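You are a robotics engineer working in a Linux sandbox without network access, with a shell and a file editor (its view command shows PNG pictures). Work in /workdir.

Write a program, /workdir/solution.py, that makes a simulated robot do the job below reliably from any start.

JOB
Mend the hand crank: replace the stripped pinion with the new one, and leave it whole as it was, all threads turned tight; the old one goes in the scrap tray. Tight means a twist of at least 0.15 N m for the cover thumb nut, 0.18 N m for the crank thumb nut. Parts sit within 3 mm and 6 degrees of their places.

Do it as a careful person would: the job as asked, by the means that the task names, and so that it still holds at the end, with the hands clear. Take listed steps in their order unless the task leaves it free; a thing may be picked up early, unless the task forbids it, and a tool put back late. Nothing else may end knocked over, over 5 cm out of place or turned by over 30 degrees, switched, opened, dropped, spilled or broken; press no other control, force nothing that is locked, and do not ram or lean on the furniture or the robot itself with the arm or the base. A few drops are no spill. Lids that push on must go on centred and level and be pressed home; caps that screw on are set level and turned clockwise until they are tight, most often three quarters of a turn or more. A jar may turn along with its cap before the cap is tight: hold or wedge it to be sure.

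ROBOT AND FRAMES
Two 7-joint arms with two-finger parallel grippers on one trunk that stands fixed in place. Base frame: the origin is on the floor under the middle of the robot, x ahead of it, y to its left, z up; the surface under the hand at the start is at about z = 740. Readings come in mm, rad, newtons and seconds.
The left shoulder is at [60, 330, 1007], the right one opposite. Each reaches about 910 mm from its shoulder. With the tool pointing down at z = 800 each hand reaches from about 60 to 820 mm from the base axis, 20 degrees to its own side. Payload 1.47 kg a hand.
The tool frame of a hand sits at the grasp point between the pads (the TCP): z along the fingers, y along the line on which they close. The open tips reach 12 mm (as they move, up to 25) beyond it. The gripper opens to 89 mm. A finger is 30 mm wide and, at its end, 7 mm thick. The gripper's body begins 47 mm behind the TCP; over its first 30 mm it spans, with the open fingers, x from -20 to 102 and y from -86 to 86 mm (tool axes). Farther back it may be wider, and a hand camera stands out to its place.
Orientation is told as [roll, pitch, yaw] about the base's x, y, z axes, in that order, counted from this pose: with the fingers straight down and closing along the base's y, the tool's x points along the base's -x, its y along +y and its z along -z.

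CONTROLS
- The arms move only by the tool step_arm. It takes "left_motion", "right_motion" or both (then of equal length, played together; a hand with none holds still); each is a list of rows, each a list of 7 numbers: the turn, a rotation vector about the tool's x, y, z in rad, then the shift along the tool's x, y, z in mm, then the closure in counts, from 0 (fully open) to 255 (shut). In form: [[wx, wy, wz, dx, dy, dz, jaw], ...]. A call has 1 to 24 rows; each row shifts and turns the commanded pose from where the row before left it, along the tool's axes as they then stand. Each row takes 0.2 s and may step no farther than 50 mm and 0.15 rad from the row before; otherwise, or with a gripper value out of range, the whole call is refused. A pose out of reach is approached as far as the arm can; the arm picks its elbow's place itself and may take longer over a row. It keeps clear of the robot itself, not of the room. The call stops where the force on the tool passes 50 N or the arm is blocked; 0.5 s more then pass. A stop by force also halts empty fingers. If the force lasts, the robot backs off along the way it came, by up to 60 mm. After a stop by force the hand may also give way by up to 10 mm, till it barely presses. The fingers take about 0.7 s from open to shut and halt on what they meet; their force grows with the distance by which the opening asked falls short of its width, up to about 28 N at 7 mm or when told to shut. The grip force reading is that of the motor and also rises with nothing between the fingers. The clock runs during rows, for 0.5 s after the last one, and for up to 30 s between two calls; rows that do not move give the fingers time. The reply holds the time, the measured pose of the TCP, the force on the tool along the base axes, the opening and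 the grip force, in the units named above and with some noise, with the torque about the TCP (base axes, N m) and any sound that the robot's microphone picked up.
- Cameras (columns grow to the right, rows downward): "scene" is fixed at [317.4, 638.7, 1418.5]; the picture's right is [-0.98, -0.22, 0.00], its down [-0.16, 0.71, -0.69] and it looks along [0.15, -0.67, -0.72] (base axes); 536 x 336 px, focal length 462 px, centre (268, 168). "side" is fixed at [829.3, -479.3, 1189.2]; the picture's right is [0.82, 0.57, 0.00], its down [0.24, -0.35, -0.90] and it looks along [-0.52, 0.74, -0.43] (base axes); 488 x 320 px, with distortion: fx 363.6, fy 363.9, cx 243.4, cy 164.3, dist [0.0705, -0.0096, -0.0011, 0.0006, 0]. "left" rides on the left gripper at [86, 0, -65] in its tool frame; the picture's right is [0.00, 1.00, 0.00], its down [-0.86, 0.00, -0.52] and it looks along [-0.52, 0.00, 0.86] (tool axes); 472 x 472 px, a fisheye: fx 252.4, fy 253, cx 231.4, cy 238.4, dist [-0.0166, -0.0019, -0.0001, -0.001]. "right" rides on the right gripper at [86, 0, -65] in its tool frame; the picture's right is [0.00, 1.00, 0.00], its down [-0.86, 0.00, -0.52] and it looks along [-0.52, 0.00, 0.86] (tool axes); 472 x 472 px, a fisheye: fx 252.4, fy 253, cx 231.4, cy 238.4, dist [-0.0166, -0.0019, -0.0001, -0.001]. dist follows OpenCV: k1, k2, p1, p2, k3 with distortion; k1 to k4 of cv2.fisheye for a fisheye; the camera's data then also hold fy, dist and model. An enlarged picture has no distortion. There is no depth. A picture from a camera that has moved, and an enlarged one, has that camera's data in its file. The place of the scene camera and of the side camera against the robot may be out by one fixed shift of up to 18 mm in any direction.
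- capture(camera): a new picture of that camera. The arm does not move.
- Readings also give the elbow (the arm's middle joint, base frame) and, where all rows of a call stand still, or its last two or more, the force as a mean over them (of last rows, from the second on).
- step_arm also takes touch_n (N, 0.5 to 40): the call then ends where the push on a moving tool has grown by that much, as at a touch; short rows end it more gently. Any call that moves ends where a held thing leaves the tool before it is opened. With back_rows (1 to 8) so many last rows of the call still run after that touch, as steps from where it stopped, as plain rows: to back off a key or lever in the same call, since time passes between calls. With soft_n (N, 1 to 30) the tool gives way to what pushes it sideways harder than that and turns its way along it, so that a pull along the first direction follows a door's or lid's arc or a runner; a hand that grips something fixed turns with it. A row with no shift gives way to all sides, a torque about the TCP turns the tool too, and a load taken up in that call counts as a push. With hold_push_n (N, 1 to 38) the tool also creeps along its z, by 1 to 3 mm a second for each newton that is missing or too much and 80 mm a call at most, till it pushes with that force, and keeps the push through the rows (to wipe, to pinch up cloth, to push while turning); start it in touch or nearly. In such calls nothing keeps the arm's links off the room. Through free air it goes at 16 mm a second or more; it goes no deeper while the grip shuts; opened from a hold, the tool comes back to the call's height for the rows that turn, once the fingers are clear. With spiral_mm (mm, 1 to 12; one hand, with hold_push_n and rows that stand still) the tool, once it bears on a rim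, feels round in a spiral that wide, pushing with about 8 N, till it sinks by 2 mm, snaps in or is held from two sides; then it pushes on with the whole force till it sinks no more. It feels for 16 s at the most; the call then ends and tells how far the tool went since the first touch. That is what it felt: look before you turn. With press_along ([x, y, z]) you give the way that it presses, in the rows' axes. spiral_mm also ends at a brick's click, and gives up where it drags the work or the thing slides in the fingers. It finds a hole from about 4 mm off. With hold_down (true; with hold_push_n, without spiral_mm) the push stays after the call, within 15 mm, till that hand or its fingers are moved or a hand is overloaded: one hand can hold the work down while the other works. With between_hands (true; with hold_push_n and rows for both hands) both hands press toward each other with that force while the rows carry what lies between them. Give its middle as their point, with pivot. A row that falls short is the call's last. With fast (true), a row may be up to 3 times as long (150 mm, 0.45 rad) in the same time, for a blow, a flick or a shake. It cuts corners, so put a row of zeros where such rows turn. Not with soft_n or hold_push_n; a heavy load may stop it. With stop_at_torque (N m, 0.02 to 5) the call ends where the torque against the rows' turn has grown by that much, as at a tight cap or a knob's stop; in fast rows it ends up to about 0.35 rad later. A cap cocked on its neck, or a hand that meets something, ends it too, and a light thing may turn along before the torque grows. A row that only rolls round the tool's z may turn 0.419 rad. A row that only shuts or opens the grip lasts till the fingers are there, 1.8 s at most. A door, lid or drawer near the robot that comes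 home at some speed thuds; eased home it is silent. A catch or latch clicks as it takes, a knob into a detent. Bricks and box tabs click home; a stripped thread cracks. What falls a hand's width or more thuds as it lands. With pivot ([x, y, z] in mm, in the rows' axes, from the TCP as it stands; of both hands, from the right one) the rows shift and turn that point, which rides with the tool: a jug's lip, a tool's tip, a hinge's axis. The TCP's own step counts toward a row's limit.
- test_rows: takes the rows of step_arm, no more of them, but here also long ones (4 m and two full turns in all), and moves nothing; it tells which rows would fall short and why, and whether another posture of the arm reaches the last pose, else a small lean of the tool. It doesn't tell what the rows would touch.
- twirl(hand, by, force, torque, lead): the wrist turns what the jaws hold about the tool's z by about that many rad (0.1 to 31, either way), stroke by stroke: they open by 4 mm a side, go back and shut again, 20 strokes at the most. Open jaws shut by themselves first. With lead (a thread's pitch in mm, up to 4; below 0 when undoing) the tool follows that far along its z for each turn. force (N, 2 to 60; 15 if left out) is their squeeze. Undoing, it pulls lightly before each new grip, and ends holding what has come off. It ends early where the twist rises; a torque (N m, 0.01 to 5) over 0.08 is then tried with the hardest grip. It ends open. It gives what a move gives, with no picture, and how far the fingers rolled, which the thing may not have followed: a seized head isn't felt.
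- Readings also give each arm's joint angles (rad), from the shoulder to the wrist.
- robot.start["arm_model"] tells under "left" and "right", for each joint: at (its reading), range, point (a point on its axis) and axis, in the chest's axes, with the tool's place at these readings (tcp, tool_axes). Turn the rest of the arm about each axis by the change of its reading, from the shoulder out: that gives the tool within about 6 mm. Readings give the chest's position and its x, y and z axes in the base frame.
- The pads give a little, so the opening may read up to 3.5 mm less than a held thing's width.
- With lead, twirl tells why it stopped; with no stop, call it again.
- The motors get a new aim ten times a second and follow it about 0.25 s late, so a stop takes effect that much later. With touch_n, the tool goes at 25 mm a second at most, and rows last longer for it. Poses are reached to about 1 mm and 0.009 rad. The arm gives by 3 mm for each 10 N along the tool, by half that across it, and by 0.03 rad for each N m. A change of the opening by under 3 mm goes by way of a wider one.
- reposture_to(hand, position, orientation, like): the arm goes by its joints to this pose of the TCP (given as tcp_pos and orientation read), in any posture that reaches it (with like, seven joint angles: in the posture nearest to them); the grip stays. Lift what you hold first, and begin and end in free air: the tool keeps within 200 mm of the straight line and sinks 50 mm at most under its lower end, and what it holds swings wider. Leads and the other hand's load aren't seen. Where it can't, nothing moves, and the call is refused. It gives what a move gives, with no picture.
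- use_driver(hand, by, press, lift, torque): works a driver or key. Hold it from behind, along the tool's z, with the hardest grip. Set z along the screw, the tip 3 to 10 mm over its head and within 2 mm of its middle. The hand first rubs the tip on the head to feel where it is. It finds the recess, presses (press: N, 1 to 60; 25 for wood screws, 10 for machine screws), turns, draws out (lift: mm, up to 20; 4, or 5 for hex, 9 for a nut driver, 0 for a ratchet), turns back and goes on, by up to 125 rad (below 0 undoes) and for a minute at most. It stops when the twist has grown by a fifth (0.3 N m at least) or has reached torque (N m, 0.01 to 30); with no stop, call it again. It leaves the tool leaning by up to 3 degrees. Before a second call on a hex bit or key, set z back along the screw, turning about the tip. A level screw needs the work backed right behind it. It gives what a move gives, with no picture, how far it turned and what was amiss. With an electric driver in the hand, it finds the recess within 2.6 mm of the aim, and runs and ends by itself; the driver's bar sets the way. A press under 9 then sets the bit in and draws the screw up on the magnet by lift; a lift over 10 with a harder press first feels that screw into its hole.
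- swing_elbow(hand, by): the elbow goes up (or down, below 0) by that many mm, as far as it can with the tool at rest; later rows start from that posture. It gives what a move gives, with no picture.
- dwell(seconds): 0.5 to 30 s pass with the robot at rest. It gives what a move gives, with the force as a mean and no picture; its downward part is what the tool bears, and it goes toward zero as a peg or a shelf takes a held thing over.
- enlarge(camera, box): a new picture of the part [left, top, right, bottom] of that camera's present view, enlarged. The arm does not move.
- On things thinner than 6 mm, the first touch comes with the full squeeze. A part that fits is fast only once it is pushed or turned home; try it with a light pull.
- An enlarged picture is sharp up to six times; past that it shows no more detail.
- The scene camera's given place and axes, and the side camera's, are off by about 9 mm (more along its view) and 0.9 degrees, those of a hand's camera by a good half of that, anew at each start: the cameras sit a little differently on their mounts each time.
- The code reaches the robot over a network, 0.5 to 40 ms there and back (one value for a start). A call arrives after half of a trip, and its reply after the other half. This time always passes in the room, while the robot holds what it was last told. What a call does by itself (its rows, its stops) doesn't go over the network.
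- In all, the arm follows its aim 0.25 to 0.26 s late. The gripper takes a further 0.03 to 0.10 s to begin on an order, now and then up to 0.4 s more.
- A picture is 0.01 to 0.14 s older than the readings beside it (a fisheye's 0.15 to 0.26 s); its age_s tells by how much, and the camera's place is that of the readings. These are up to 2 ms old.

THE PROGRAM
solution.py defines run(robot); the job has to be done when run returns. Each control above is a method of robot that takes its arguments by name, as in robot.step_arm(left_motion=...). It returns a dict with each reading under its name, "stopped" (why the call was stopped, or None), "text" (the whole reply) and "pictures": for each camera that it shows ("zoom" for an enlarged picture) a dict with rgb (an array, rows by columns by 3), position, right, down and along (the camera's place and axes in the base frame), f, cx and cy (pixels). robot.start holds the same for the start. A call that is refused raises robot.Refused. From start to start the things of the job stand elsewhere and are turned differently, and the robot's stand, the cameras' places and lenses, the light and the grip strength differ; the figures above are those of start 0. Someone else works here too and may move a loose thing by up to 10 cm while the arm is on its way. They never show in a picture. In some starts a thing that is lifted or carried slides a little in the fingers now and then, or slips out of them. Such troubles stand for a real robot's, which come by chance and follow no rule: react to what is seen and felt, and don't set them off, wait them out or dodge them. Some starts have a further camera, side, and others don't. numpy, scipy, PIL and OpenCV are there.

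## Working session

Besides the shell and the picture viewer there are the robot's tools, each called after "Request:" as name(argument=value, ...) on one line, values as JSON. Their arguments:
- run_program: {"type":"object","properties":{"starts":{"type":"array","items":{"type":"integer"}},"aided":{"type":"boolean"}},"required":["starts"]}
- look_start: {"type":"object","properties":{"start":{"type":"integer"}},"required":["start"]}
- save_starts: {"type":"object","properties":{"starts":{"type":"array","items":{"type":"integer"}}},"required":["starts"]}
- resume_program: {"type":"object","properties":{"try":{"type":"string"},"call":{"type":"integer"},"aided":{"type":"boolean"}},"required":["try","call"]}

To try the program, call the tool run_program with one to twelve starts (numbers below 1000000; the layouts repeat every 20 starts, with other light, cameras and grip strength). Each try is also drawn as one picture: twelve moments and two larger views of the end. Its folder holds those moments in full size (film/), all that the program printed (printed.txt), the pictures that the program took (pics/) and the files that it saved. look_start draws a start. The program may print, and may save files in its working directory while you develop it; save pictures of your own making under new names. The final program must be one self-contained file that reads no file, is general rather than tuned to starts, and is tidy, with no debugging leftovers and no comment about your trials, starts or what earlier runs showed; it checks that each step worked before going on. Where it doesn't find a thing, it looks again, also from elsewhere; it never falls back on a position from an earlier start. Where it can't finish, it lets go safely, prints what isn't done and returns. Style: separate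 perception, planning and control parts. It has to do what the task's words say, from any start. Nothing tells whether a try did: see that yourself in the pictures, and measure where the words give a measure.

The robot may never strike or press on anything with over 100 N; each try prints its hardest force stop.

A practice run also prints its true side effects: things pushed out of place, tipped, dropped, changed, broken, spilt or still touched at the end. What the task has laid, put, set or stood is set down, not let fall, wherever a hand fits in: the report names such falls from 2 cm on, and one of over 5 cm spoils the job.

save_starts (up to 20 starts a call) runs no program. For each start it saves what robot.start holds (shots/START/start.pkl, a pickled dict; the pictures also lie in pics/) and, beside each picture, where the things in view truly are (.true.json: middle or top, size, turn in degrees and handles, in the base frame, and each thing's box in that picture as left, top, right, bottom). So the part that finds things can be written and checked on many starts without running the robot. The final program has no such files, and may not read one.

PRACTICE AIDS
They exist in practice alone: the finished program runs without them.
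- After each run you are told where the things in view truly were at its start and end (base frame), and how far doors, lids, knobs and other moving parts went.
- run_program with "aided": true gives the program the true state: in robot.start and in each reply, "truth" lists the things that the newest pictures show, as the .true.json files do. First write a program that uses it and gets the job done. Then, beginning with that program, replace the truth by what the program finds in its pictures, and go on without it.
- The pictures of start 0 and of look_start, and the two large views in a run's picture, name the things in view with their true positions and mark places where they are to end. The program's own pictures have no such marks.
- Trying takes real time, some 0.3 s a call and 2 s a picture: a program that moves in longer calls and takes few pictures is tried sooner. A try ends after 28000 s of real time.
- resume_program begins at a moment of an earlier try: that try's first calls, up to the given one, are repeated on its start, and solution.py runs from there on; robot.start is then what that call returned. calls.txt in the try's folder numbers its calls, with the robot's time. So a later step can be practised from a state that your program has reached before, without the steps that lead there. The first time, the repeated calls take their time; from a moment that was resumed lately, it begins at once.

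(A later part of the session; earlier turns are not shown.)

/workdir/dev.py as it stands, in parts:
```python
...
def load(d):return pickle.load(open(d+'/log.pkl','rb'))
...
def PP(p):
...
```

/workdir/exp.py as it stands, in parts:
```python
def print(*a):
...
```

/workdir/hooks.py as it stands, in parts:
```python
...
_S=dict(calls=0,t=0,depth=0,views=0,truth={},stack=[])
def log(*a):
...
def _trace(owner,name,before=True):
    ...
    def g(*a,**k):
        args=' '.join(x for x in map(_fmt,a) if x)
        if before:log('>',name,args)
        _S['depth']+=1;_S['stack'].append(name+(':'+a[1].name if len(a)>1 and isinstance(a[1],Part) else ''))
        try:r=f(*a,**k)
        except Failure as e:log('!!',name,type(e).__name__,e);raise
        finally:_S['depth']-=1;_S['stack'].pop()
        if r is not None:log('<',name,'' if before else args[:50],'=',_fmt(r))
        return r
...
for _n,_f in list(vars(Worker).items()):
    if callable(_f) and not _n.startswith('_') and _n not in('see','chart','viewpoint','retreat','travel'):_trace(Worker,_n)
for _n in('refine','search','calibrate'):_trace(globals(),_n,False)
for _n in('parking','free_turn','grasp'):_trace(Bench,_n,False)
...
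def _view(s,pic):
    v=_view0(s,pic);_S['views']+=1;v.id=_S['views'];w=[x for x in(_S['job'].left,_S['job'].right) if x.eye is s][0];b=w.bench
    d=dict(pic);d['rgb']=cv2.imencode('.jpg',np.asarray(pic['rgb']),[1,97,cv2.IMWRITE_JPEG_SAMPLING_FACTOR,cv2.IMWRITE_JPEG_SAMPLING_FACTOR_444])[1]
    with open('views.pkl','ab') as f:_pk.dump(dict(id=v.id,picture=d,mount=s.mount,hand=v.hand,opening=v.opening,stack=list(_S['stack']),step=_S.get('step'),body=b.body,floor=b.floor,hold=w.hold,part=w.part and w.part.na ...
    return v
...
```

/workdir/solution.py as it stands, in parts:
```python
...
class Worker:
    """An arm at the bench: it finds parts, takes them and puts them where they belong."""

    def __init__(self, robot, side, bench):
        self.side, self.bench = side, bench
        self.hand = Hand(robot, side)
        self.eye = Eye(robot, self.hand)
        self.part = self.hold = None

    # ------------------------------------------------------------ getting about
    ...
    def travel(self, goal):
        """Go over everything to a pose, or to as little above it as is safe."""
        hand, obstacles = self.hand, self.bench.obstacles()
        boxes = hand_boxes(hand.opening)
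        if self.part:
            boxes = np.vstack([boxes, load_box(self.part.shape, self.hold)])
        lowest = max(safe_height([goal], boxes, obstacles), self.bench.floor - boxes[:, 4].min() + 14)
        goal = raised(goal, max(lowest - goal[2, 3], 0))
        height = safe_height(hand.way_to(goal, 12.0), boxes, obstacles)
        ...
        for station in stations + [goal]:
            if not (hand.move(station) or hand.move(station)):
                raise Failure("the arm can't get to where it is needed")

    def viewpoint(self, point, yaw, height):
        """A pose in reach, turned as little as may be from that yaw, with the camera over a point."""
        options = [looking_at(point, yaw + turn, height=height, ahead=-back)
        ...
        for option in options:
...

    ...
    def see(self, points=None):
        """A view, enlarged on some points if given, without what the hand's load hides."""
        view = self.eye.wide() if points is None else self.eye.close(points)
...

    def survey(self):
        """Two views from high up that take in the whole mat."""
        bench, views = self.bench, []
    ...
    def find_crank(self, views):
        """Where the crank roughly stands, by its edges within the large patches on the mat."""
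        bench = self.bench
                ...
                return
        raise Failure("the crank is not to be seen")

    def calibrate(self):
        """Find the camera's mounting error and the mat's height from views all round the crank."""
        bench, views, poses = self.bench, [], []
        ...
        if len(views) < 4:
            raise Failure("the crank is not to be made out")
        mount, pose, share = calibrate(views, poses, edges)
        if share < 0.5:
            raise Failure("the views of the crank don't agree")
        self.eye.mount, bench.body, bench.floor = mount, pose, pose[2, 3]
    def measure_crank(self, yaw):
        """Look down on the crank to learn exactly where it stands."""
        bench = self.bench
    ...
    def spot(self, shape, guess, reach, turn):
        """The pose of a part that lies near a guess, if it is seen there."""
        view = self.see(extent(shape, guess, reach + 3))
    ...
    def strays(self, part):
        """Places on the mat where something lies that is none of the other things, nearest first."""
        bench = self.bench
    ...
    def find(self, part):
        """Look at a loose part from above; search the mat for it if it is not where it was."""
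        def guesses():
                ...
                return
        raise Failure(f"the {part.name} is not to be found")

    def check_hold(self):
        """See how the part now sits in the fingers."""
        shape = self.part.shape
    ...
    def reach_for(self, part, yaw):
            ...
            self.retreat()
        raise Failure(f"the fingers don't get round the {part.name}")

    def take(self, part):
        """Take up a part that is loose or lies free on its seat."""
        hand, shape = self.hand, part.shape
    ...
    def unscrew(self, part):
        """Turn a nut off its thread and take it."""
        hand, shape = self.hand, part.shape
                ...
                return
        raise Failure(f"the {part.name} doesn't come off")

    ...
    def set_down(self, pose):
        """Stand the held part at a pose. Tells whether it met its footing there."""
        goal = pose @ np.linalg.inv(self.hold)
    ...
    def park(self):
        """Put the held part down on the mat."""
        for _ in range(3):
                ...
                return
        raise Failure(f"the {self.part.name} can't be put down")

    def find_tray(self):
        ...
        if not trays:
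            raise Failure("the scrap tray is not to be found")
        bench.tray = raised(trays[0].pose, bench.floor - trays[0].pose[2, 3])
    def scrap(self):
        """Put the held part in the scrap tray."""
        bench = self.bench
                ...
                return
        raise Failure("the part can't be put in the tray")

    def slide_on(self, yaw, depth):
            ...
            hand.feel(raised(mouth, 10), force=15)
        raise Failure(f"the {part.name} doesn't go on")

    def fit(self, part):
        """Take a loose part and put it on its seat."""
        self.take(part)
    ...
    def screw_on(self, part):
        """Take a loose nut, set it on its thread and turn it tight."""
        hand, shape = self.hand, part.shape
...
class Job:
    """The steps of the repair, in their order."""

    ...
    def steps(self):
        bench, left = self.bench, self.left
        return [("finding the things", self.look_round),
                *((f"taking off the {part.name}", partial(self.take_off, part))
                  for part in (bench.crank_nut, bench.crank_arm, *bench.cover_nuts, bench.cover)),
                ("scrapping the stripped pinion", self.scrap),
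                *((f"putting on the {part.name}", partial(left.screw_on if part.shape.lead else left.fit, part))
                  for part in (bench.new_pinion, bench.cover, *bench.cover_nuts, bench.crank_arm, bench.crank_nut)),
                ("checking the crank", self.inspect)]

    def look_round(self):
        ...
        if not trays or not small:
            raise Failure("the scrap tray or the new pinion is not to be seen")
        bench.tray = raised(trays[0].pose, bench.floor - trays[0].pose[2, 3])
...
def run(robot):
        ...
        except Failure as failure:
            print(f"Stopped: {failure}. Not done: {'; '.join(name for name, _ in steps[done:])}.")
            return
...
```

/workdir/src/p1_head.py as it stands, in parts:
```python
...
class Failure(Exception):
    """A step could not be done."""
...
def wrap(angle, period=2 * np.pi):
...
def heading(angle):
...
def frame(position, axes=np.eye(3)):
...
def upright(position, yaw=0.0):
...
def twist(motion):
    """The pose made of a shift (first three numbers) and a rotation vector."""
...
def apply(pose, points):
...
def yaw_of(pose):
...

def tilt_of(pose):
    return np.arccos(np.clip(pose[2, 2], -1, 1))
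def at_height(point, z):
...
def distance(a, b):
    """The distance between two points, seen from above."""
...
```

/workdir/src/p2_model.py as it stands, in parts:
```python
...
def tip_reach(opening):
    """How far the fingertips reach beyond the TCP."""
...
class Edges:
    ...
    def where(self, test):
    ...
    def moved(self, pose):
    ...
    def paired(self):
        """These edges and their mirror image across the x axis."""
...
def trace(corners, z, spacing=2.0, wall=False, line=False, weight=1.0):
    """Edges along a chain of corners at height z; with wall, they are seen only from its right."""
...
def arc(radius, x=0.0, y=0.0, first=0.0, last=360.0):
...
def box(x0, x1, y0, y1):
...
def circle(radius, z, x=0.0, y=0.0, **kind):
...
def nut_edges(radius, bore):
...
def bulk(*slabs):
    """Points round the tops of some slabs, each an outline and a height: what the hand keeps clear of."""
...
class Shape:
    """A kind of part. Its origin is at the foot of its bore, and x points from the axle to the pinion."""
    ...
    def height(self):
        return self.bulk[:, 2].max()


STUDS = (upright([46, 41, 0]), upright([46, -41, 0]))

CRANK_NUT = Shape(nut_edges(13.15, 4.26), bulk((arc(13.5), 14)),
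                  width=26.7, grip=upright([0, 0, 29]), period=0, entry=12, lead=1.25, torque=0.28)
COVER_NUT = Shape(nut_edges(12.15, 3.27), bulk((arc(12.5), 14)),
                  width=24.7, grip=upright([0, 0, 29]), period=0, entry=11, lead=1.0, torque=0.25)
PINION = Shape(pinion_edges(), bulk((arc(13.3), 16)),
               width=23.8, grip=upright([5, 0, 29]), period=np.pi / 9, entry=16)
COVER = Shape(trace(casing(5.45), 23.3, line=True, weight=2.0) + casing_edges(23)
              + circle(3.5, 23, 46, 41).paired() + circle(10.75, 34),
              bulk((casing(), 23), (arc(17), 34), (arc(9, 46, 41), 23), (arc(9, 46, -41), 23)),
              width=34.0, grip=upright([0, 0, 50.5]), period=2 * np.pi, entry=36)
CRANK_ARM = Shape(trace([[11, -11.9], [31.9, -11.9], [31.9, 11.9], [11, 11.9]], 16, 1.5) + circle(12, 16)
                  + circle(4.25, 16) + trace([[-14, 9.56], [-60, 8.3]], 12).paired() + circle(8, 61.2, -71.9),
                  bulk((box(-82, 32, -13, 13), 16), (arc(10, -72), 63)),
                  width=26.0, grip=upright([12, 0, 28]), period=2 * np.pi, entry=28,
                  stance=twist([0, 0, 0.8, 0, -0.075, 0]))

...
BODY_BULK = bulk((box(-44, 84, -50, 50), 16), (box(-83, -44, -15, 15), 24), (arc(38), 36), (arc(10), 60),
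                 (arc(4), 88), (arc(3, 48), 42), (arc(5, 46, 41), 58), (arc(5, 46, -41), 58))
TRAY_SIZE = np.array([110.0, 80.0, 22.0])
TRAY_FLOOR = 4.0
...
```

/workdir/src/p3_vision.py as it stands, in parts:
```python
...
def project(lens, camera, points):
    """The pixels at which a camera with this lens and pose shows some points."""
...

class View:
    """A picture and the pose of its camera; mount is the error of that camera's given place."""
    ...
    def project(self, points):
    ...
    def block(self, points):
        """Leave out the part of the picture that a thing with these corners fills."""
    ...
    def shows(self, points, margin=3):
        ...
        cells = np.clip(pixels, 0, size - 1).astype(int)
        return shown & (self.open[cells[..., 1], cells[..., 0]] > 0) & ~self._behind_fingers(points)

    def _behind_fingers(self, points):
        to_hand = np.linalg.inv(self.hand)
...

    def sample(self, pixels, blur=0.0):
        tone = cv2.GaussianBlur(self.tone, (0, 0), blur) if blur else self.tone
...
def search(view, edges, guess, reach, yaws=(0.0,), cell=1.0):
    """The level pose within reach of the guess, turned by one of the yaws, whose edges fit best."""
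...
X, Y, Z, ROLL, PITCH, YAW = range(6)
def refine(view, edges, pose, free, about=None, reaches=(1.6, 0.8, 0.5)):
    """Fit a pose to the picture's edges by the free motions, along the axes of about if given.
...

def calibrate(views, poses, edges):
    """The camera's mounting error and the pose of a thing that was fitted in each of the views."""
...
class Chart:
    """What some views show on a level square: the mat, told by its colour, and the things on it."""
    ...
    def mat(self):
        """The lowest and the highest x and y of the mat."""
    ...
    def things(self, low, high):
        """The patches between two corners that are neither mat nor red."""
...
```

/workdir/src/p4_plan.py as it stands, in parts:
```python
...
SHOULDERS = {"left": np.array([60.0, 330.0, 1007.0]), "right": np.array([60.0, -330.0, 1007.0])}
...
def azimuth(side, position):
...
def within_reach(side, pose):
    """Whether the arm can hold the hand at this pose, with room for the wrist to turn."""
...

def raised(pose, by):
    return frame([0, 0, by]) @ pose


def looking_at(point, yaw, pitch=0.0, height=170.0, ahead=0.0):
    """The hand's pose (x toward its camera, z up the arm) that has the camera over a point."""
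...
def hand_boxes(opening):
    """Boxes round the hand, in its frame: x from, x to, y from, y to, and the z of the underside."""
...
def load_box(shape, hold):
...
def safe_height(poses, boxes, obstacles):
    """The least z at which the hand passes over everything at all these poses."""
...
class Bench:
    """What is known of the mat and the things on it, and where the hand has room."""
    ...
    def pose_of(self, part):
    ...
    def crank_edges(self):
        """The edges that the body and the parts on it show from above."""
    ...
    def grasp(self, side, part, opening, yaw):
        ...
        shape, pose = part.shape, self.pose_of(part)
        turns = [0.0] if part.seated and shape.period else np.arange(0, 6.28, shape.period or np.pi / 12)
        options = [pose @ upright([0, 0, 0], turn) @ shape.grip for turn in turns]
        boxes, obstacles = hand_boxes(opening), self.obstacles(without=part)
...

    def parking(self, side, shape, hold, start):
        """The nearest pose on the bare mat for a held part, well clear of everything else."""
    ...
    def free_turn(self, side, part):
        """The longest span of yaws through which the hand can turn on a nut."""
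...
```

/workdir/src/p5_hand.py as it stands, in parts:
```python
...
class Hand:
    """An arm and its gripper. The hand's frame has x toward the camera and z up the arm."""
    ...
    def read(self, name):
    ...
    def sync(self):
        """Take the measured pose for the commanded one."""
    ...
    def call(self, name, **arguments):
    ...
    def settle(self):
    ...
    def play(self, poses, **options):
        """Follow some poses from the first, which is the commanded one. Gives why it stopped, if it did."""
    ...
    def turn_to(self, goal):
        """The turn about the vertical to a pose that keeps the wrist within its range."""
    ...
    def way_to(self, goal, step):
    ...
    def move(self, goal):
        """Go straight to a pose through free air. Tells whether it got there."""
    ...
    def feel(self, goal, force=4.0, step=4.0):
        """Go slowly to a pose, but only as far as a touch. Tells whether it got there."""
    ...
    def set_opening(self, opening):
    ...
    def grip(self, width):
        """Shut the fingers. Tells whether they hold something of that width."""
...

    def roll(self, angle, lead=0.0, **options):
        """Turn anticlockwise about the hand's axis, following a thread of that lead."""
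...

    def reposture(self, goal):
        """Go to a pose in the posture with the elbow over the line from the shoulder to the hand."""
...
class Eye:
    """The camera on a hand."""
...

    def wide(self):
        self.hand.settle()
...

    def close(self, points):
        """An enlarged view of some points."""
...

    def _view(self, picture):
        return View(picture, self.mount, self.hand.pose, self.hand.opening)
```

View /workdir/v/a.png

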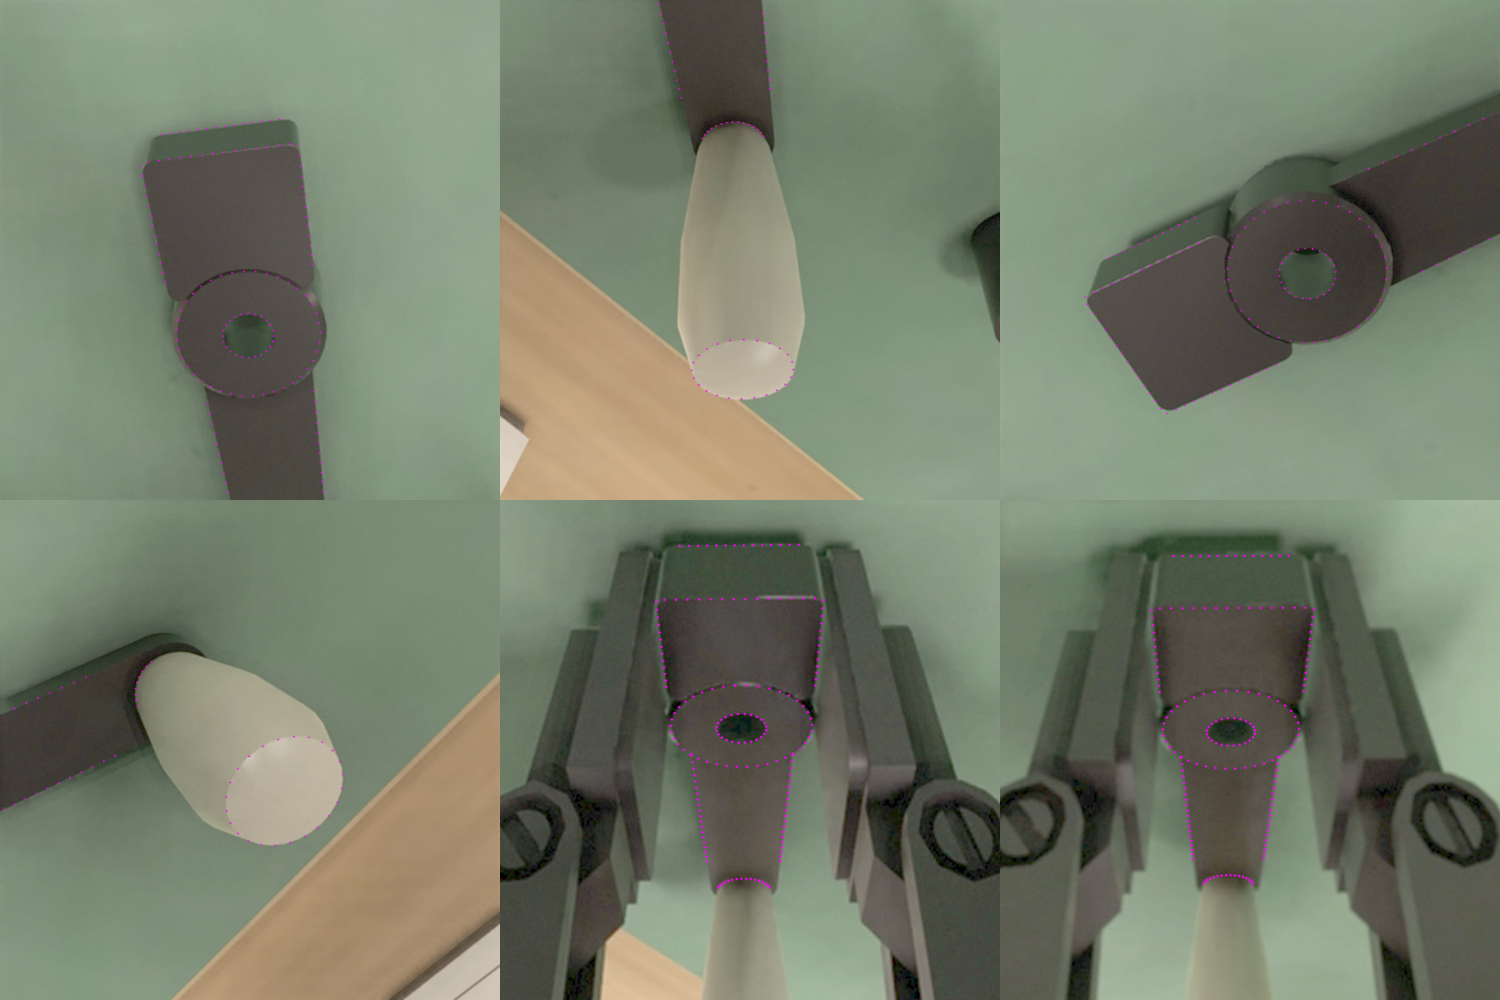

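```bash
cd /workdir && python3 - <<'E'
s=open('src/p2_model.py').read()
s=s.replace("nut_edges(13.15, 4.26)","nut_edges(13.2, 4.27)").replace("nut_edges(12.15, 3.27)","nut_edges(12.21, 3.28)")
a=s.index('CRANK_ARM = Shape');b=s.index('                  bulk((box(-82')
s=s[:a]+'''CRANK_ARM = Shape(trace([[11, -11.9], [31.9, -11.9], [31.9, 11.9], [11, 11.9]], 16, 1.5)
                  + trace([[31.9, -10], [31.9, 10]], 5, 1.5, wall=True) + circle(12, 16) + circle(4.25, 16)
                  + trace([[-14, 9.56], [-60, 8.3]], 12).paired() + circle(8, 61.2, -71.9)
                  + trace(arc(6.24, -71.9, 0, -80, 80), 12.8, 1.0, wall=True),
'''+s[b:]
s=s.replace("grip=upright([12, 0, 28])","grip=upright([12, 0, 29])")
open('src/p2_model.py','w').write(s)

s=open('src/p1_head.py').read()
s=s.replace('''def tilt_of(pose):''','''def levelled(pose):
    return upright(pose[:3, 3], yaw_of(pose))


def raised(pose, by):
    return frame([0, 0, by]) @ pose


def tilt_of(pose):''')
open('src/p1_head.py','w').write(s)
s=open('src/p4_plan.py').read()
s=s.replace('''def raised(pose, by):
    return frame([0, 0, by]) @ pose


''','')
s=s.replace('''        options = [pose @ upright([0, 0, 0], turn) @ shape.grip for turn in turns]''','''        options = [levelled(pose) @ upright([0, 0, 0], turn) @ shape.grip for turn in turns]''')
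s=s.replace('''turns = [0.0] if part.seated and shape.period else np.arange(0, 6.28, shape.period or np.pi / 12)''','''turns = [0.0] if part.seated and shape.period else np.arange(0, 6.28, shape.period or np.pi / 36)''')
s=s.replace('''    def parking(self''','''    def placing(self, part, hold, yaw):
        """The hand's pose, as near to that yaw as the part allows, that has the held part on its seat."""
        seat, wanted = self.body @ part.seat, yaw + yaw_of(hold)
        if part.shape.period:
            wanted -= wrap(wanted - yaw_of(seat), part.shape.period)
        return upright(seat[:3, 3], wanted) @ np.linalg.inv(hold)

    def parking(self''')
open('src/p4_plan.py','w').write(s)

s=open('src/p3_vision.py').read()
a=s.index('    def _behind_fingers');b=s.index('    def sample')
s=s[:a]+s[b:]
s=s.replace('''        return shown & (self.open[cells[..., 1], cells[..., 0]] > 0) & ~self._behind_fingers(points)
''','''        hidden = behind_hand(self.hand, self.opening, self.camera[:3, 3], points)
        return shown & ~hidden & (self.open[cells[..., 1], cells[..., 0]] > 0)
''')
s=s.replace('''class View:''','''def behind_hand(hand, opening, eye, points):
    """Which points the gripper hides from its own camera."""
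    to_hand = np.linalg.inv(hand)
    eye, local = apply(to_hand, eye), apply(to_hand, points)
    hidden = np.zeros(local.shape[:-1], bool)
    for x in (16, 0, -16):
        share = (eye[0] - x) / np.maximum(eye[0] - local[..., 0], 1e-6)
        crossing = eye + share[..., None] * (local - eye)
        aside = np.abs(crossing[..., 1]) - opening / 2
        above = crossing[..., 2] + tip_reach(opening) + 2
        finger = (aside > -0.5) & (aside < 11 + 0.6 * above) & (above > 0)
        hidden |= (share < 1) & (finger | (above > 65))
    return hidden


class View:''')
s=s.replace('''def calibrate(views''','''def fit_lying(view, shape, guess, reach, turn):
    """The level pose, within reach and turn of a guess, of a part that rests on something, and its share."""
    edges = shape.edges.moved(shape.stance)
    turn, step = min(turn, shape.period / 2), min(1.2 / shape.radius, shape.period / 10 or 1.0)
    yaws = np.arange(-(turn // step), turn // step + 1) * step
    pose = search(view, edges, guess, reach, yaws, cell=0.5 if shape.radius < 20 else 1.0)[0]
    return refine(view, edges, pose, (X, Y, YAW) if shape.period else (X, Y))


def fit_gripped(view, shape, guess):
    """The pose of a part between the fingers, where it may have slid and tipped, and its share."""
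    free = (X, Y, Z, PITCH, YAW) if shape.period else (X, Y, Z, PITCH)
    fit = partial(refine, view, shape.edges, free=free, about=view.hand, reaches=(2.0, 1.2, 0.6, 0.4))
    best = fit(guess)
    for rise, pitch in ((0, 0), (-4, 0), (4, 0), (-8, 0), (-2, 0.2), (-2, -0.2), (-4, 0.45), (-4, -0.45)):
        if best[1] > 0.72:
            break
        tipped = view.hand @ twist([0, 0, 0, 0, pitch, 0]) @ np.linalg.inv(view.hand) @ guess
        lean = frame([0, 0, 0], levelled(guess)[:3, :3].T @ tipped[:3, :3])
        start = search(view, shape.edges.moved(lean), raised(levelled(guess), rise), 9, cell=0.7)[0]
        best = max(best, fit(start @ lean), key=lambda found: found[1])
    return best


def calibrate(views''')
open('src/p3_vision.py','w').write(s)

s=open('src/p5_hand.py').read()
a=s.index('    def roll(');b=s.index('    def reposture')
s=s[:a]+'''    def roll(self, angle, lead=0.0, axis=None, step=0.415, **options):
        """Turn anticlockwise about an upright axis, by default the hand's, following a thread of that lead."""
        count = int(abs(angle) / step) + 1
        pivot = self.aim if axis is None else frame(axis)
        turn = upright([0, 0, lead * angle / count / (2 * np.pi)], angle / count)
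        poses = [pivot @ np.linalg.matrix_power(turn, k) @ np.linalg.inv(pivot) @ self.aim for k in range(count + 1)]
        stopped = self.play(poses, fast=bool(lead) and step > 0.15, **options)
        if stopped:
            self.sync()
        return stopped

    def twist_felt(self):
        """The torque with which the hand turns clockwise what it holds."""
        self.call("dwell", seconds=0.5)
        return self.read("wrist_torque")[2]

'''+s[b:]
a=s.index('    def close(');b=s.index('    def _view')
s=s[:a]+'''    def close(self, points, margin):
        """An enlarged view of those points that are in sight, with a margin round them."""
        self.hand.settle()
        camera = self.hand.pose @ self.place @ self.mount
        size = np.array(np.shape(self.lens["rgb"])[1::-1])
        pixels = project(self.lens, camera, points)
        shown = np.linalg.norm(pixels - size / 2, axis=1) < 0.42 * size[0]
        shown &= ~behind_hand(self.hand.pose, self.hand.opening, camera[:3, 3], points)
        if not shown.any():
            return self.wide()
        margin *= self.lens["f"] / np.linalg.norm(points[shown] - camera[:3, 3], axis=1).mean()
        low, high = pixels[shown].min(axis=0) - margin, pixels[shown].max(axis=0) + margin
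        half = np.clip((high - low) / 2, 40, size / 2)
        middle = np.clip((low + high) / 2, half, size - half)
        corners = np.r_[middle - half, middle + half].round().astype(int).tolist()
        return self._view(self.robot.enlarge(camera=self.hand.side, box=corners)["pictures"]["zoom"])

'''+s[b:]
open('src/p5_hand.py','w').write(s)
E
cat > src/p6_work.py <<'E'


class Worker:
    """An arm at the bench: it finds parts, takes them and puts them where they belong."""

    def __init__(self, robot, side, bench):
        self.side, self.bench = side, bench
        self.hand = Hand(robot, side)
        self.eye = Eye(robot, self.hand)
        self.part = self.hold = None

    # ------------------------------------------------------------ getting about

    @property
    def yaw(self):
        return yaw_of(self.hand.aim)

    def travel(self, goal):
        """Go over everything to a pose, or to as little above it as is safe."""
        if not self._pass_over(goal):
            self.straighten()
            if not self._pass_over(goal):
                raise Failure("the arm can't get to where it is needed")

    def _pass_over(self, goal):
        hand, obstacles = self.hand, self.bench.obstacles()
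        boxes = hand_boxes(hand.opening)
        if self.part:
            boxes = np.vstack([boxes, load_box(self.part.shape, self.hold)])
        lowest = self.bench.floor - boxes[:, 4].min() + 26
        goal = raised(goal, max(safe_height([goal], boxes, obstacles), lowest, goal[2, 3]) - goal[2, 3])
        height = max(safe_height(hand.way_to(goal, 12.0), boxes, obstacles), lowest)
        stations = [raised(pose, height - pose[2, 3]) for pose in (hand.aim, goal) if pose[2, 3] < height - 2]
        return all(hand.move(station) or hand.move(station) for station in stations + [goal])

    def straighten(self):
        """Bring the arm back to its plain posture, high over the near edge of the mat."""
        hand, home = self.hand, SHOULDERS[self.side] + [360, 0, 0]
        hand.move(raised(hand.aim, max(home[2] - hand.aim[2, 3], 0)))
        hand.reposture(upright(home))

    def viewpoint(self, point, yaw, height, ahead=0.0):
        """A pose in reach, turned as little as may be from that yaw, with the camera over a point."""
        options = [looking_at(point, yaw + turn, height=height, ahead=ahead - back)
                   for back in (0, 50) for turn in (0, 0.4, -0.4, 0.8, -0.8, 1.4, -1.4, 2.2, -2.2, np.pi)]
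        for option in options:
            if within_reach(self.side, raised(option, 30)):
                return option
        raise Failure("the arm can't get to where it is needed")

    def retreat(self, by=24.0):
        self.hand.feel(raised(self.hand.aim, by), force=10, step=8.0)

    # ------------------------------------------------------------ looking

    def see(self, points=None, margin=0.0):
        """A view, enlarged on some points if given, without what the hand's load hides."""
        view = self.eye.wide() if points is None else self.eye.close(points, margin)
        if self.part:
            view.block(apply(view.hand @ self.hold, self.part.shape.envelope))
        return view

    def survey(self):
        """Two views from high up that take in the whole mat."""
        bench, views = self.bench, []
        middle = (bench.low + bench.high) / 2
        for aside in sorted((-170, 170), key=lambda y: abs(middle[1] + y - self.hand.aim[1, 3])):
            self.travel(self.viewpoint(at_height(middle + [50, aside], bench.floor), 0.0, 320))
            views.append(self.see())
        return views

    def chart(self, views):
        bench = self.bench
        return Chart(views, at_height((bench.low + bench.high) / 2, bench.floor + 6), 480, bench.colour)

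    def find_crank(self, views):
        """Where the crank roughly stands, by its edges within the large patches on the mat."""
        bench = self.bench
        for blob in self.chart(views).things(bench.low + 6, bench.high - 6)[:3]:
            if blob.area < 6000:
                break
            middle = at_height(blob.points.mean(axis=0), bench.floor)
            self.travel(self.viewpoint(middle, 0.0, 280))
            view = self.see(np.array([middle + [0, 0, 30]]), 115)
            pose, score = search(view, bench.crank_edges(), upright(middle), 60, np.radians(np.arange(0, 360, 4)), 2.0)
            if score > 0.3:
                bench.body = pose
                return
        raise Failure("the crank is not to be seen")

    def calibrate(self):
        """Find the camera's mounting error and the mat's height from views all round the crank."""
        bench, views, poses = self.bench, [], []
        edges, middle = bench.crank_edges(), apply(bench.body, [18, 0, 50])
        bearing = azimuth(self.side, middle)
        for turn, pitch, ahead in ((1.5, 0, 0), (0.7, 0.3, 70), (0, -0.45, 0), (-0.7, 0, 90), (-1.5, 0, 0)):
            self.travel(looking_at(middle, bearing + turn, pitch, 175 - 55 * pitch, ahead))
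            view = self.see(apply(bench.body, edges.points), 12)
            pose = max((search(view, edges, raised(bench.body, dz), 18, np.radians([-4, -2, 0, 2, 4]))
                        for dz in (-8, 0, 8)), key=lambda found: found[1])[0]
            pose = refine(view, edges, pose, (X, Y, Z, YAW), reaches=(2.0, 1.2))[0]
            pose, share = refine(view, edges, pose, range(6))
            if share > 0.45:
                views.append(view)
                poses.append(pose)
        if len(views) < 4:
            raise Failure("the crank is not to be made out")
        mount, pose, share = calibrate(views, poses, edges)
        if share < 0.5:
            raise Failure("the views of the crank don't agree")
        self.eye.mount, bench.body, bench.floor = mount, pose, pose[2, 3]

    def touch_off(self):
        """Touch the top of the crank thumb nut with the fingertips, to tie the camera's heights to theirs."""
        bench, hand = self.bench, self.hand
        top = apply(bench.pose_of(bench.crank_nut), [0, 0, CRANK_NUT.height + tip_reach(0)])
        touch = upright(top, bench.free_turn(self.side, bench.crank_nut)[0])
        hand.set_opening(0)
        self.travel(touch)
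        if hand.feel(raised(touch, 6)) and not hand.feel(raised(touch, -5), 3.0, 0.7):
            rise = hand.pose[2, 3] - top[2]
            self.eye.shift(rise)
            bench.body, bench.floor = raised(bench.body, rise), bench.floor + rise
        self.retreat()

    def measure_crank(self, yaw):
        """Look down on the crank to learn exactly where it stands."""
        bench = self.bench
        for _ in range(3):
            edges, middle = bench.crank_edges(), apply(bench.body, [22, 0, 16])
            self.travel(self.viewpoint(middle, yaw, 190, 0 if self.part is bench.cover else 25))
            view = self.see(apply(bench.body, edges.points), 6)
            guess = search(view, edges, bench.body, 14, np.radians(np.arange(-9, 10, 1.5)))[0]
            pose, share = max((refine(view, edges, start, (X, Y, YAW)) for start in (bench.body, guess)),
                              key=lambda found: found[1])
            if share > 0.5:
                bench.body = pose
                return
            self.find_crank(self.survey())
        raise Failure("the crank is not to be made out")

    def measure_seat(self):
        """See past the held part where its seat is. Tells whether the crank is still there."""
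        bench, seat = self.bench, self.part.seat
        edges = bench.crank_edges().where(lambda x, y, z: np.hypot(x - seat[0, 3], y) < 35 + 50 * (seat[0, 3] < 9))
        view = self.see(apply(bench.body, edges.points), 3)
        pose, share = refine(view, edges, bench.body, (X, Y), reaches=(1.2, 0.8, 0.5))
        if share > 0.4:
            bench.body = pose
        return share > 0.4

    def spot(self, shape, guess, reach, turn):
        """The pose of a part that lies near a guess, if it is seen there."""
        view = self.see(apply(guess, shape.edges.points), reach + 3)
        pose, share = fit_lying(view, shape, guess, reach, turn)
        return pose if share > 0.55 else None

    def sight(self, shape, guess):
        """The pose of a part that is between the fingers, if it is seen there."""
        pose, share = fit_gripped(self.eye.close(apply(guess, shape.edges.points), 7), shape, guess)
        return pose if share > 0.55 else None

    def strays(self, part):
        """Places on the mat where something lies that is none of the other things, nearest first."""
        bench = self.bench
        blobs = self.chart(self.survey()).things(bench.low + 6, bench.high - 6)
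        others = cKDTree(bench.things(without=part)[:, :2])
        blobs = [blob for blob in blobs if blob.area > 120
                 and np.mean(others.query(blob.points[:, :2])[0] > 14) > 0.4]
        blobs.sort(key=lambda blob: distance(blob.pose[:3, 3], part.loose[:3, 3]))
        return [upright(at_height(blob.points.mean(axis=0), bench.floor)) for blob in blobs]

    def find(self, part):
        """Look at a loose part from above; search the mat for it if it is not where it was."""
        def guesses():
            yield part.loose, 12, 0.2
            for _ in range(2):
                for place in self.strays(part)[:4]:
                    yield place, 8 + 0.4 * part.shape.radius, np.pi

        for guess, reach, turn in guesses():
            yaw = yaw_of(self.bench.grasp(self.side, part, part.shape.width + 12, self.yaw))
            self.travel(self.viewpoint(guess[:3, 3], yaw, 140 + part.shape.radius, 25))
            pose = self.spot(part.shape, guess, reach, turn)
            if pose is not None:
                part.loose = pose
                return
        raise Failure(f"the {part.name} is not to be found")

    def check_hold(self):
        """See how the part now sits in the fingers."""
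        self.hand.settle()
        pose = self.sight(self.part.shape, self.hand.pose @ self.hold)
        if pose is not None:
            self.hold = np.linalg.inv(self.hand.pose) @ pose
        return self.hold if pose is not None else None

    # ------------------------------------------------------------ taking

    def reach_for(self, part, yaw):
        """Bring the open fingers round a part, and see that it is between them. Gives its pose."""
        bench, hand, shape = self.bench, self.hand, part.shape
        for _ in range(5):
            if part.seated:
                self.measure_crank(yaw)
            else:
                self.find(part)
            grasp = bench.grasp(self.side, part, shape.width + 11, yaw)
            hand.set_opening(shape.width + 11)
            self.travel(grasp)
            if hand.feel(raised(grasp, 8), step=8.0) and hand.feel(grasp):
                expected = bench.pose_of(part) @ shape.stance
                pose = self.sight(shape, expected)
                if pose is not None and np.linalg.norm(pose[:3, 3] - expected[:3, 3]) < 4:
                    return pose
            self.retreat()
        raise Failure(f"the fingers don't get round the {part.name}")

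    def take(self, part):
        """Take up a part that is loose or lies free on its seat."""
        hand, shape = self.hand, part.shape
        for _ in range(4):
            pose = self.reach_for(part, yaw_of(self.bench.body) if part.seated else self.yaw)
            if hand.grip(shape.width) and self.lift(part, pose, shape.entry + 3 if part.seated else 8, 12):
                return
            hand.set_opening(shape.width + 11)
            self.retreat()
        raise Failure(f"the {part.name} can't be taken up")

    def lift(self, part, pose, rise, force):
        """Lift the gripped part if it comes freely, else go back. Tells whether it came."""
        hand, start = self.hand, self.hand.aim
        self.part, self.hold, part.held = part, np.linalg.inv(hand.pose) @ pose, True
        if hand.feel(raised(start, rise), force, force / 4):
            return True
        hand.feel(start, 20)
        self.part, self.hold, part.held = None, None, False
        return False

    def grip_nut(self, part, expected):
        """See the nut on its thread between the open fingers, centre them and grip. Gives its pose."""
        hand, shape = self.hand, part.shape
        pose = self.sight(shape, expected)
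        if pose is None:
            raise Failure(f"the {part.name} is not on its thread")
        pose = upright(pose[:3, 3], self.yaw)
        hand.feel(pose @ shape.grip)
        if not hand.grip(shape.width):
            raise Failure(f"the fingers miss the {part.name}")
        return pose

    def turn_back(self, shape, yaw):
        """Open the fingers round a nut and roll the wrist to begin the next stroke."""
        hand = self.hand
        hand.set_opening(shape.width + 8)
        hand.roll(hand.turn_to(upright(hand.aim[:3, 3], yaw)))

    def unscrew(self, part):
        """Turn a nut off its thread and take it."""
        hand, shape = self.hand, part.shape
        low, high = self.bench.free_turn(self.side, part)
        pose = self.reach_for(part, low)
        seat = self.bench.pose_of(part)[2, 3]
        for _ in range(int(90 / (high - low))):
            pose = self.grip_nut(part, pose)
            hand.roll(high - low, shape.lead)
            pose = raised(pose, (high - low) * shape.lead / (2 * np.pi))
            rise = pose[2, 3] - seat
            if rise > shape.entry - 4.2 and self.lift(part, upright(pose[:3, 3], self.yaw), 8, 4):
                return
            self.turn_back(shape, low)
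        raise Failure(f"the {part.name} doesn't come off")

    # ------------------------------------------------------------ putting

    def let_go(self, loose):
        """Open the fingers; the part stays at that pose, or on its seat."""
        self.hand.set_opening(self.part.shape.width + 9)
        self.part.loose, self.part.held = loose, False
        self.part = self.hold = None

    def set_down(self, pose):
        """Stand the held part at a pose. Tells whether it met its footing there."""
        hand, resting = self.hand, pose @ self.part.shape.stance
        self.travel(resting @ np.linalg.inv(self.hold))
        self.check_hold()
        goal = resting @ np.linalg.inv(self.hold)
        down = hand.feel(raised(goal, 6), step=8.0) and not hand.feel(raised(goal, -4), 3.0, 1.2)
        if down:
            self.let_go(pose)
        self.retreat()
        return down

    def park(self):
        """Put the held part down on the mat."""
        bench = self.bench
        for _ in range(4):
            place = bench.parking(self.side, self.part.shape, self.hold, self.hand.aim)
            if self.set_down(place):
                return
            bench.clutter = np.vstack([bench.clutter, apply(place, self.part.shape.bulk)])
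        raise Failure(f"the {self.part.name} can't be put down")

    def find_tray(self):
        bench = self.bench
        middle = at_height(bench.tray[:3, 3], bench.floor + TRAY_SIZE[2])
        self.travel(self.viewpoint(middle, azimuth(self.side, middle), 190))
        trays = Chart([self.see()], middle, 200, bench.colour).trays(bench.low, bench.high)
        trays = trays or self.chart(self.survey()).trays(bench.low, bench.high)
        if not trays:
            raise Failure("the scrap tray is not to be found")
        bench.tray = raised(trays[0].pose, bench.floor - trays[0].pose[2, 3])

    def scrap(self):
        """Put the held part in the scrap tray."""
        bench = self.bench
        for _ in range(4):
            self.find_tray()
            options = [bench.tray @ upright([x, 0, TRAY_FLOOR], turn + yaw_of(self.hold))
                       for x in (0, 18, -18) for turn in (np.pi / 2, -np.pi / 2)]
            pose = max(options, key=lambda option: within_reach(self.side, raised(option @ np.linalg.inv(self.hold), 40)))
            if self.set_down(pose):
                return
        raise Failure("the part can't be put in the tray")

    def slide_on(self, yaw, depth):
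        """Slide the held part so far on to its post, with the hand as near to that yaw as the part allows."""
        bench, hand, part = self.bench, self.hand, self.part
        for _ in range(4):
            self.measure_crank(yaw)
            self.travel(raised(bench.placing(part, self.hold, yaw), part.shape.entry + 22))
            self.check_hold()
            self.measure_seat()
            mouth = raised(bench.placing(part, self.hold, yaw), part.shape.entry)
            if all(hand.feel(raised(mouth, rise), step=step) for rise, step in ((8, 8.0), (4, 2.0), (2, 2.0))):
                hand.feel(raised(mouth, -depth - 3), 5.0, 1.0)
                if mouth[2, 3] - hand.pose[2, 3] > depth - 1.5:
                    return
            hand.feel(raised(mouth, 10), force=15)
        raise Failure(f"the {part.name} doesn't go on")

    def fit(self, part):
        """Take a loose part and put it on its seat."""
        self.take(part)
        self.slide_on(yaw_of(self.bench.body), part.shape.entry)
        self.let_go(None)
        self.sight(part.shape, self.bench.pose_of(part))
        self.retreat()

    def screw_on(self, part):
        """Take a loose nut, set it on its thread and turn it tight."""
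        hand, shape = self.hand, part.shape
        self.take(part)
        low, high = self.bench.free_turn(self.side, part)
        self.slide_on(high, 3.5)
        pose = hand.pose @ self.hold
        hand.roll(low - high, shape.lead, pose[:3, 3], stop_at_torque=0.15)
        self.let_go(None)
        seat = self.bench.pose_of(part)[2, 3]
        for _ in range(int(90 / (high - low))):
            self.turn_back(shape, high)
            pose = self.grip_nut(part, pose)
            near = pose[2, 3] - seat < 2.2
            if hand.roll(low - high, shape.lead, step=0.1 if near else 0.415, stop_at_torque=shape.torque):
                hand.twist_felt()
                hand.twist_felt()
                break
        hand.set_opening(shape.width + 8)
        self.sight(shape, pose)
        self.retreat()


class Job:
    """The steps of the repair, in their order."""

    def __init__(self, robot):
        self.bench = bench = Bench()
        self.left, self.right = Worker(robot, "left", bench), Worker(robot, "right", bench)

    def steps(self):
        bench, left = self.bench, self.left
        return [("finding the things", self.look_round),
                *((f"taking off the {part.name}", partial(self.take_off, part))
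                  for part in (bench.crank_nut, bench.crank_arm, *bench.cover_nuts, bench.cover)),
                ("scrapping the stripped pinion", self.scrap),
                *((f"putting on the {part.name}", partial(left.screw_on if part.shape.lead else left.fit, part))
                  for part in (bench.new_pinion, bench.cover, *bench.cover_nuts, bench.crank_arm, bench.crank_nut)),
                ("checking the crank", self.inspect)]

    def look_round(self):
        bench, left, hand = self.bench, self.left, self.right.hand
        rest = at_height(SHOULDERS["right"] + 330 * heading(-0.7), max(hand.pose[2, 3], 1060))
        hand.move(upright(rest, yaw_of(hand.pose) - 0.7 - azimuth("right", hand.pose[:3, 3])))
        bench.low, bench.high = np.array([350.0, -260.0]), np.array([670.0, 540.0])
        left.hand.reposture(upright([470, 310, 1010]))
        views = []
        for _ in range(2):
            views += left.survey()
            chart = left.chart(views)
            bench.colour, (bench.low, bench.high) = chart.colour, chart.mat()
        left.find_crank(views)
        left.calibrate()
        left.touch_off()
        for view in views:
            view.mount = left.eye.mount
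        chart = left.chart(views)
        bench.low, bench.high = chart.mat()
        trays = Chart(views[-2:], raised(bench.body, TRAY_SIZE[2])[:3, 3], 560, bench.colour).trays(bench.low, bench.high)
        crank = cKDTree(apply(bench.body, BODY_BULK)[:, :2])
        small = [blob for blob in chart.things(bench.low + 6, bench.high - 6)
                 if blob.area < 1500 and crank.query(blob.pose[:2, 3])[0] > 15]
        if not trays or not small:
            raise Failure("the scrap tray or the new pinion is not to be seen")
        bench.tray = raised(trays[0].pose, bench.floor - trays[0].pose[2, 3])
        small.sort(key=lambda blob: abs(blob.size - 25).sum())
        bench.new_pinion.loose = upright(at_height(small[0].pose[:3, 3], bench.floor))
        bench.clutter = np.vstack([bench.clutter] + [blob.points[::3] + [0, 0, 16] for blob in small[1:]])

    def take_off(self, part):
        (self.left.unscrew if part.shape.lead else self.left.take)(part)
        self.left.park()

    def scrap(self):
        self.left.take(self.bench.old_pinion)
        self.left.scrap()

    def inspect(self):
        self.left.measure_crank(yaw_of(self.bench.body))


def run(robot):
    job = Job(robot)
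    steps = job.steps()
    for done, (name, step) in enumerate(steps):
        try:
            step()
        except Failure as failure:
            print(f"Stopped: {failure}. Not done: {'; '.join(name for name, _ in steps[done:])}.")
            return
E
python3 - <<'E'
s=open('/workdir/src/p2_model.py').read()
s=s.replace('''        return self.bulk[:, 2].max()
''','''        return self.bulk[:, 2].max()

    @property
    def envelope(self):
        """Points round the part, a little away from it."""
        points = np.vstack([self.bulk, self.bulk * [1, 1, 0]])
        return np.vstack([points + 2 * heading(angle) for angle in np.arange(4) * np.pi / 2])
''')
open('/workdir/src/p2_model.py','w').write(s)
s=open('/workdir/src/p5_hand.py').read()
s=s.replace('''    def wide(self):''','''    def shift(self, rise):
        """Take the camera to sit so much farther up the arm."""
        self.mount = np.linalg.inv(self.place) @ raised(self.place @ self.mount, rise)

    def wide(self):''')
open('/workdir/src/p5_hand.py','w').write(s)
s=open('/workdir/hooks.py').read()
s=s.replace("for _n in('refine','search','calibrate')","for _n in('refine','fit_gripped','fit_lying','calibrate')").replace("_trace(Worker,_n)\n","_trace(Worker,_n,_n not in('sight','spot','check_hold','grip_nut','turn_back','let_go'))\n_trace(Hand,'twist_felt',False)\n")
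s=s.replace("        if r is not None:log('<'","        if r is not None and not(name=='refine' and _S['stack'] and _S['stack'][-1].startswith('fit_')):log('<'")
s=s.replace("loose=[p.loose for p in b.parts]","loose=[p.loose for p in b.parts],held=[p.held for p in b.parts]")
open('/workdir/hooks.py','w').write(s)
E
echo '{}' > cfg.json; ./build.sh; python3 - <<'E'
exec(open('/workdir/dev.py').read())
import time
C=pickle.load(open('/workdir/cal17.pkl','rb'));V=views('017_start5')
for i,sh in((13,CRANK_NUT),(17,CRANK_ARM),(20,COVER_NUT),(27,COVER),(32,PINION),(40,PINION)):
    v=V[i];v.mount=C['017_start5'][0];p0,q=fit_gripped(v,sh,v.hand@v.d['hold']);print(i,PP(np.linalg.inv(v.hand)@p0),q);h=np.linalg.inv(v.hand)@p0
    o=[]
    for dx,dz,dp in((4,0,0),(-6,0,0),(0,5,0),(0,-4,0),(3,3,.2),(0,0,-.3),(0,4,.4)):
        t=time.time();g=v.hand@frame(h[:3,3]+[dx,0,dz])@twist([0,0,0,0,dp,0])@frame([0,0,0],h[:3,:3]);p,q=fit_gripped(v,sh,g);o.append('%.1f q%.2f %.1fs'%(np.linalg.norm((p-p0)[:3,3]),q,time.time()-t))
    print('   ',' | '.join(o))
E
```

```text
1459 solution.py
13 (0.63 0.14 -31.61 | -0.0 -0.2 -0.0) 0.9927536231884058
    0.0 q0.99 0.3s | 0.0 q0.99 0.3s | 0.0 q0.99 0.4s | 0.0 q0.99 0.3s | 0.0 q0.99 0.5s | 0.0 q0.99 0.6s | 0.0 q0.99 2.4s
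17 (-12.19 -0.11 -27.19 | 0.1 -2.6 -0.1) 0.7905759162303665
    0.0 q0.82 1.2s | 0.0 q0.82 0.9s | 0.0 q0.82 1.9s | 0.1 q0.82 1.1s | 0.0 q0.82 8.7s | 0.2 q0.85 20.6s | 0.0 q0.83 15.2s
20 (0.79 0.09 -33.12 | -0.0 -0.2 0.0) 0.9770992366412213
    0.0 q0.98 0.3s | 0.0 q0.98 0.3s | 0.0 q0.98 0.3s | 0.0 q0.98 0.4s | 0.0 q0.98 0.6s | 0.0 q0.98 0.6s | 0.0 q0.98 0.7s
27 (-1.07 -0.42 -51.24 | 0.0 1.5 0.3) 0.9637305699481865
    0.0 q0.96 0.7s | 0.0 q0.96 0.7s | 0.0 q0.96 0.6s | 0.0 q0.96 0.6s | 0.0 q0.96 2.4s | 2.5 q0.70 15.7s | 0.0 q0.97 26.9s
32 (-6.45 -0.42 -29.74 | 0.1 0.1 0.2) 0.8217054263565892
    0.0 q0.82 0.3s | 0.0 q0.81 0.3s | 0.0 q0.81 0.4s | 0.0 q0.82 0.4s | 0.0 q0.82 1.4s | 0.0 q0.82 2.7s | 0.0 q0.81 3.4s
40 (-6.18 0.31 -29.28 | -0.1 -0.1 120.1) 0.8863636363636364
    0.0 q0.89 0.3s | 0.0 q0.89 0.4s | 0.0 q0.89 0.3s | 0.0 q0.89 0.3s | 0.0 q0.89 0.8s | 0.0 q0.89 2.0s | 0.0 q0.89 3.7s
```

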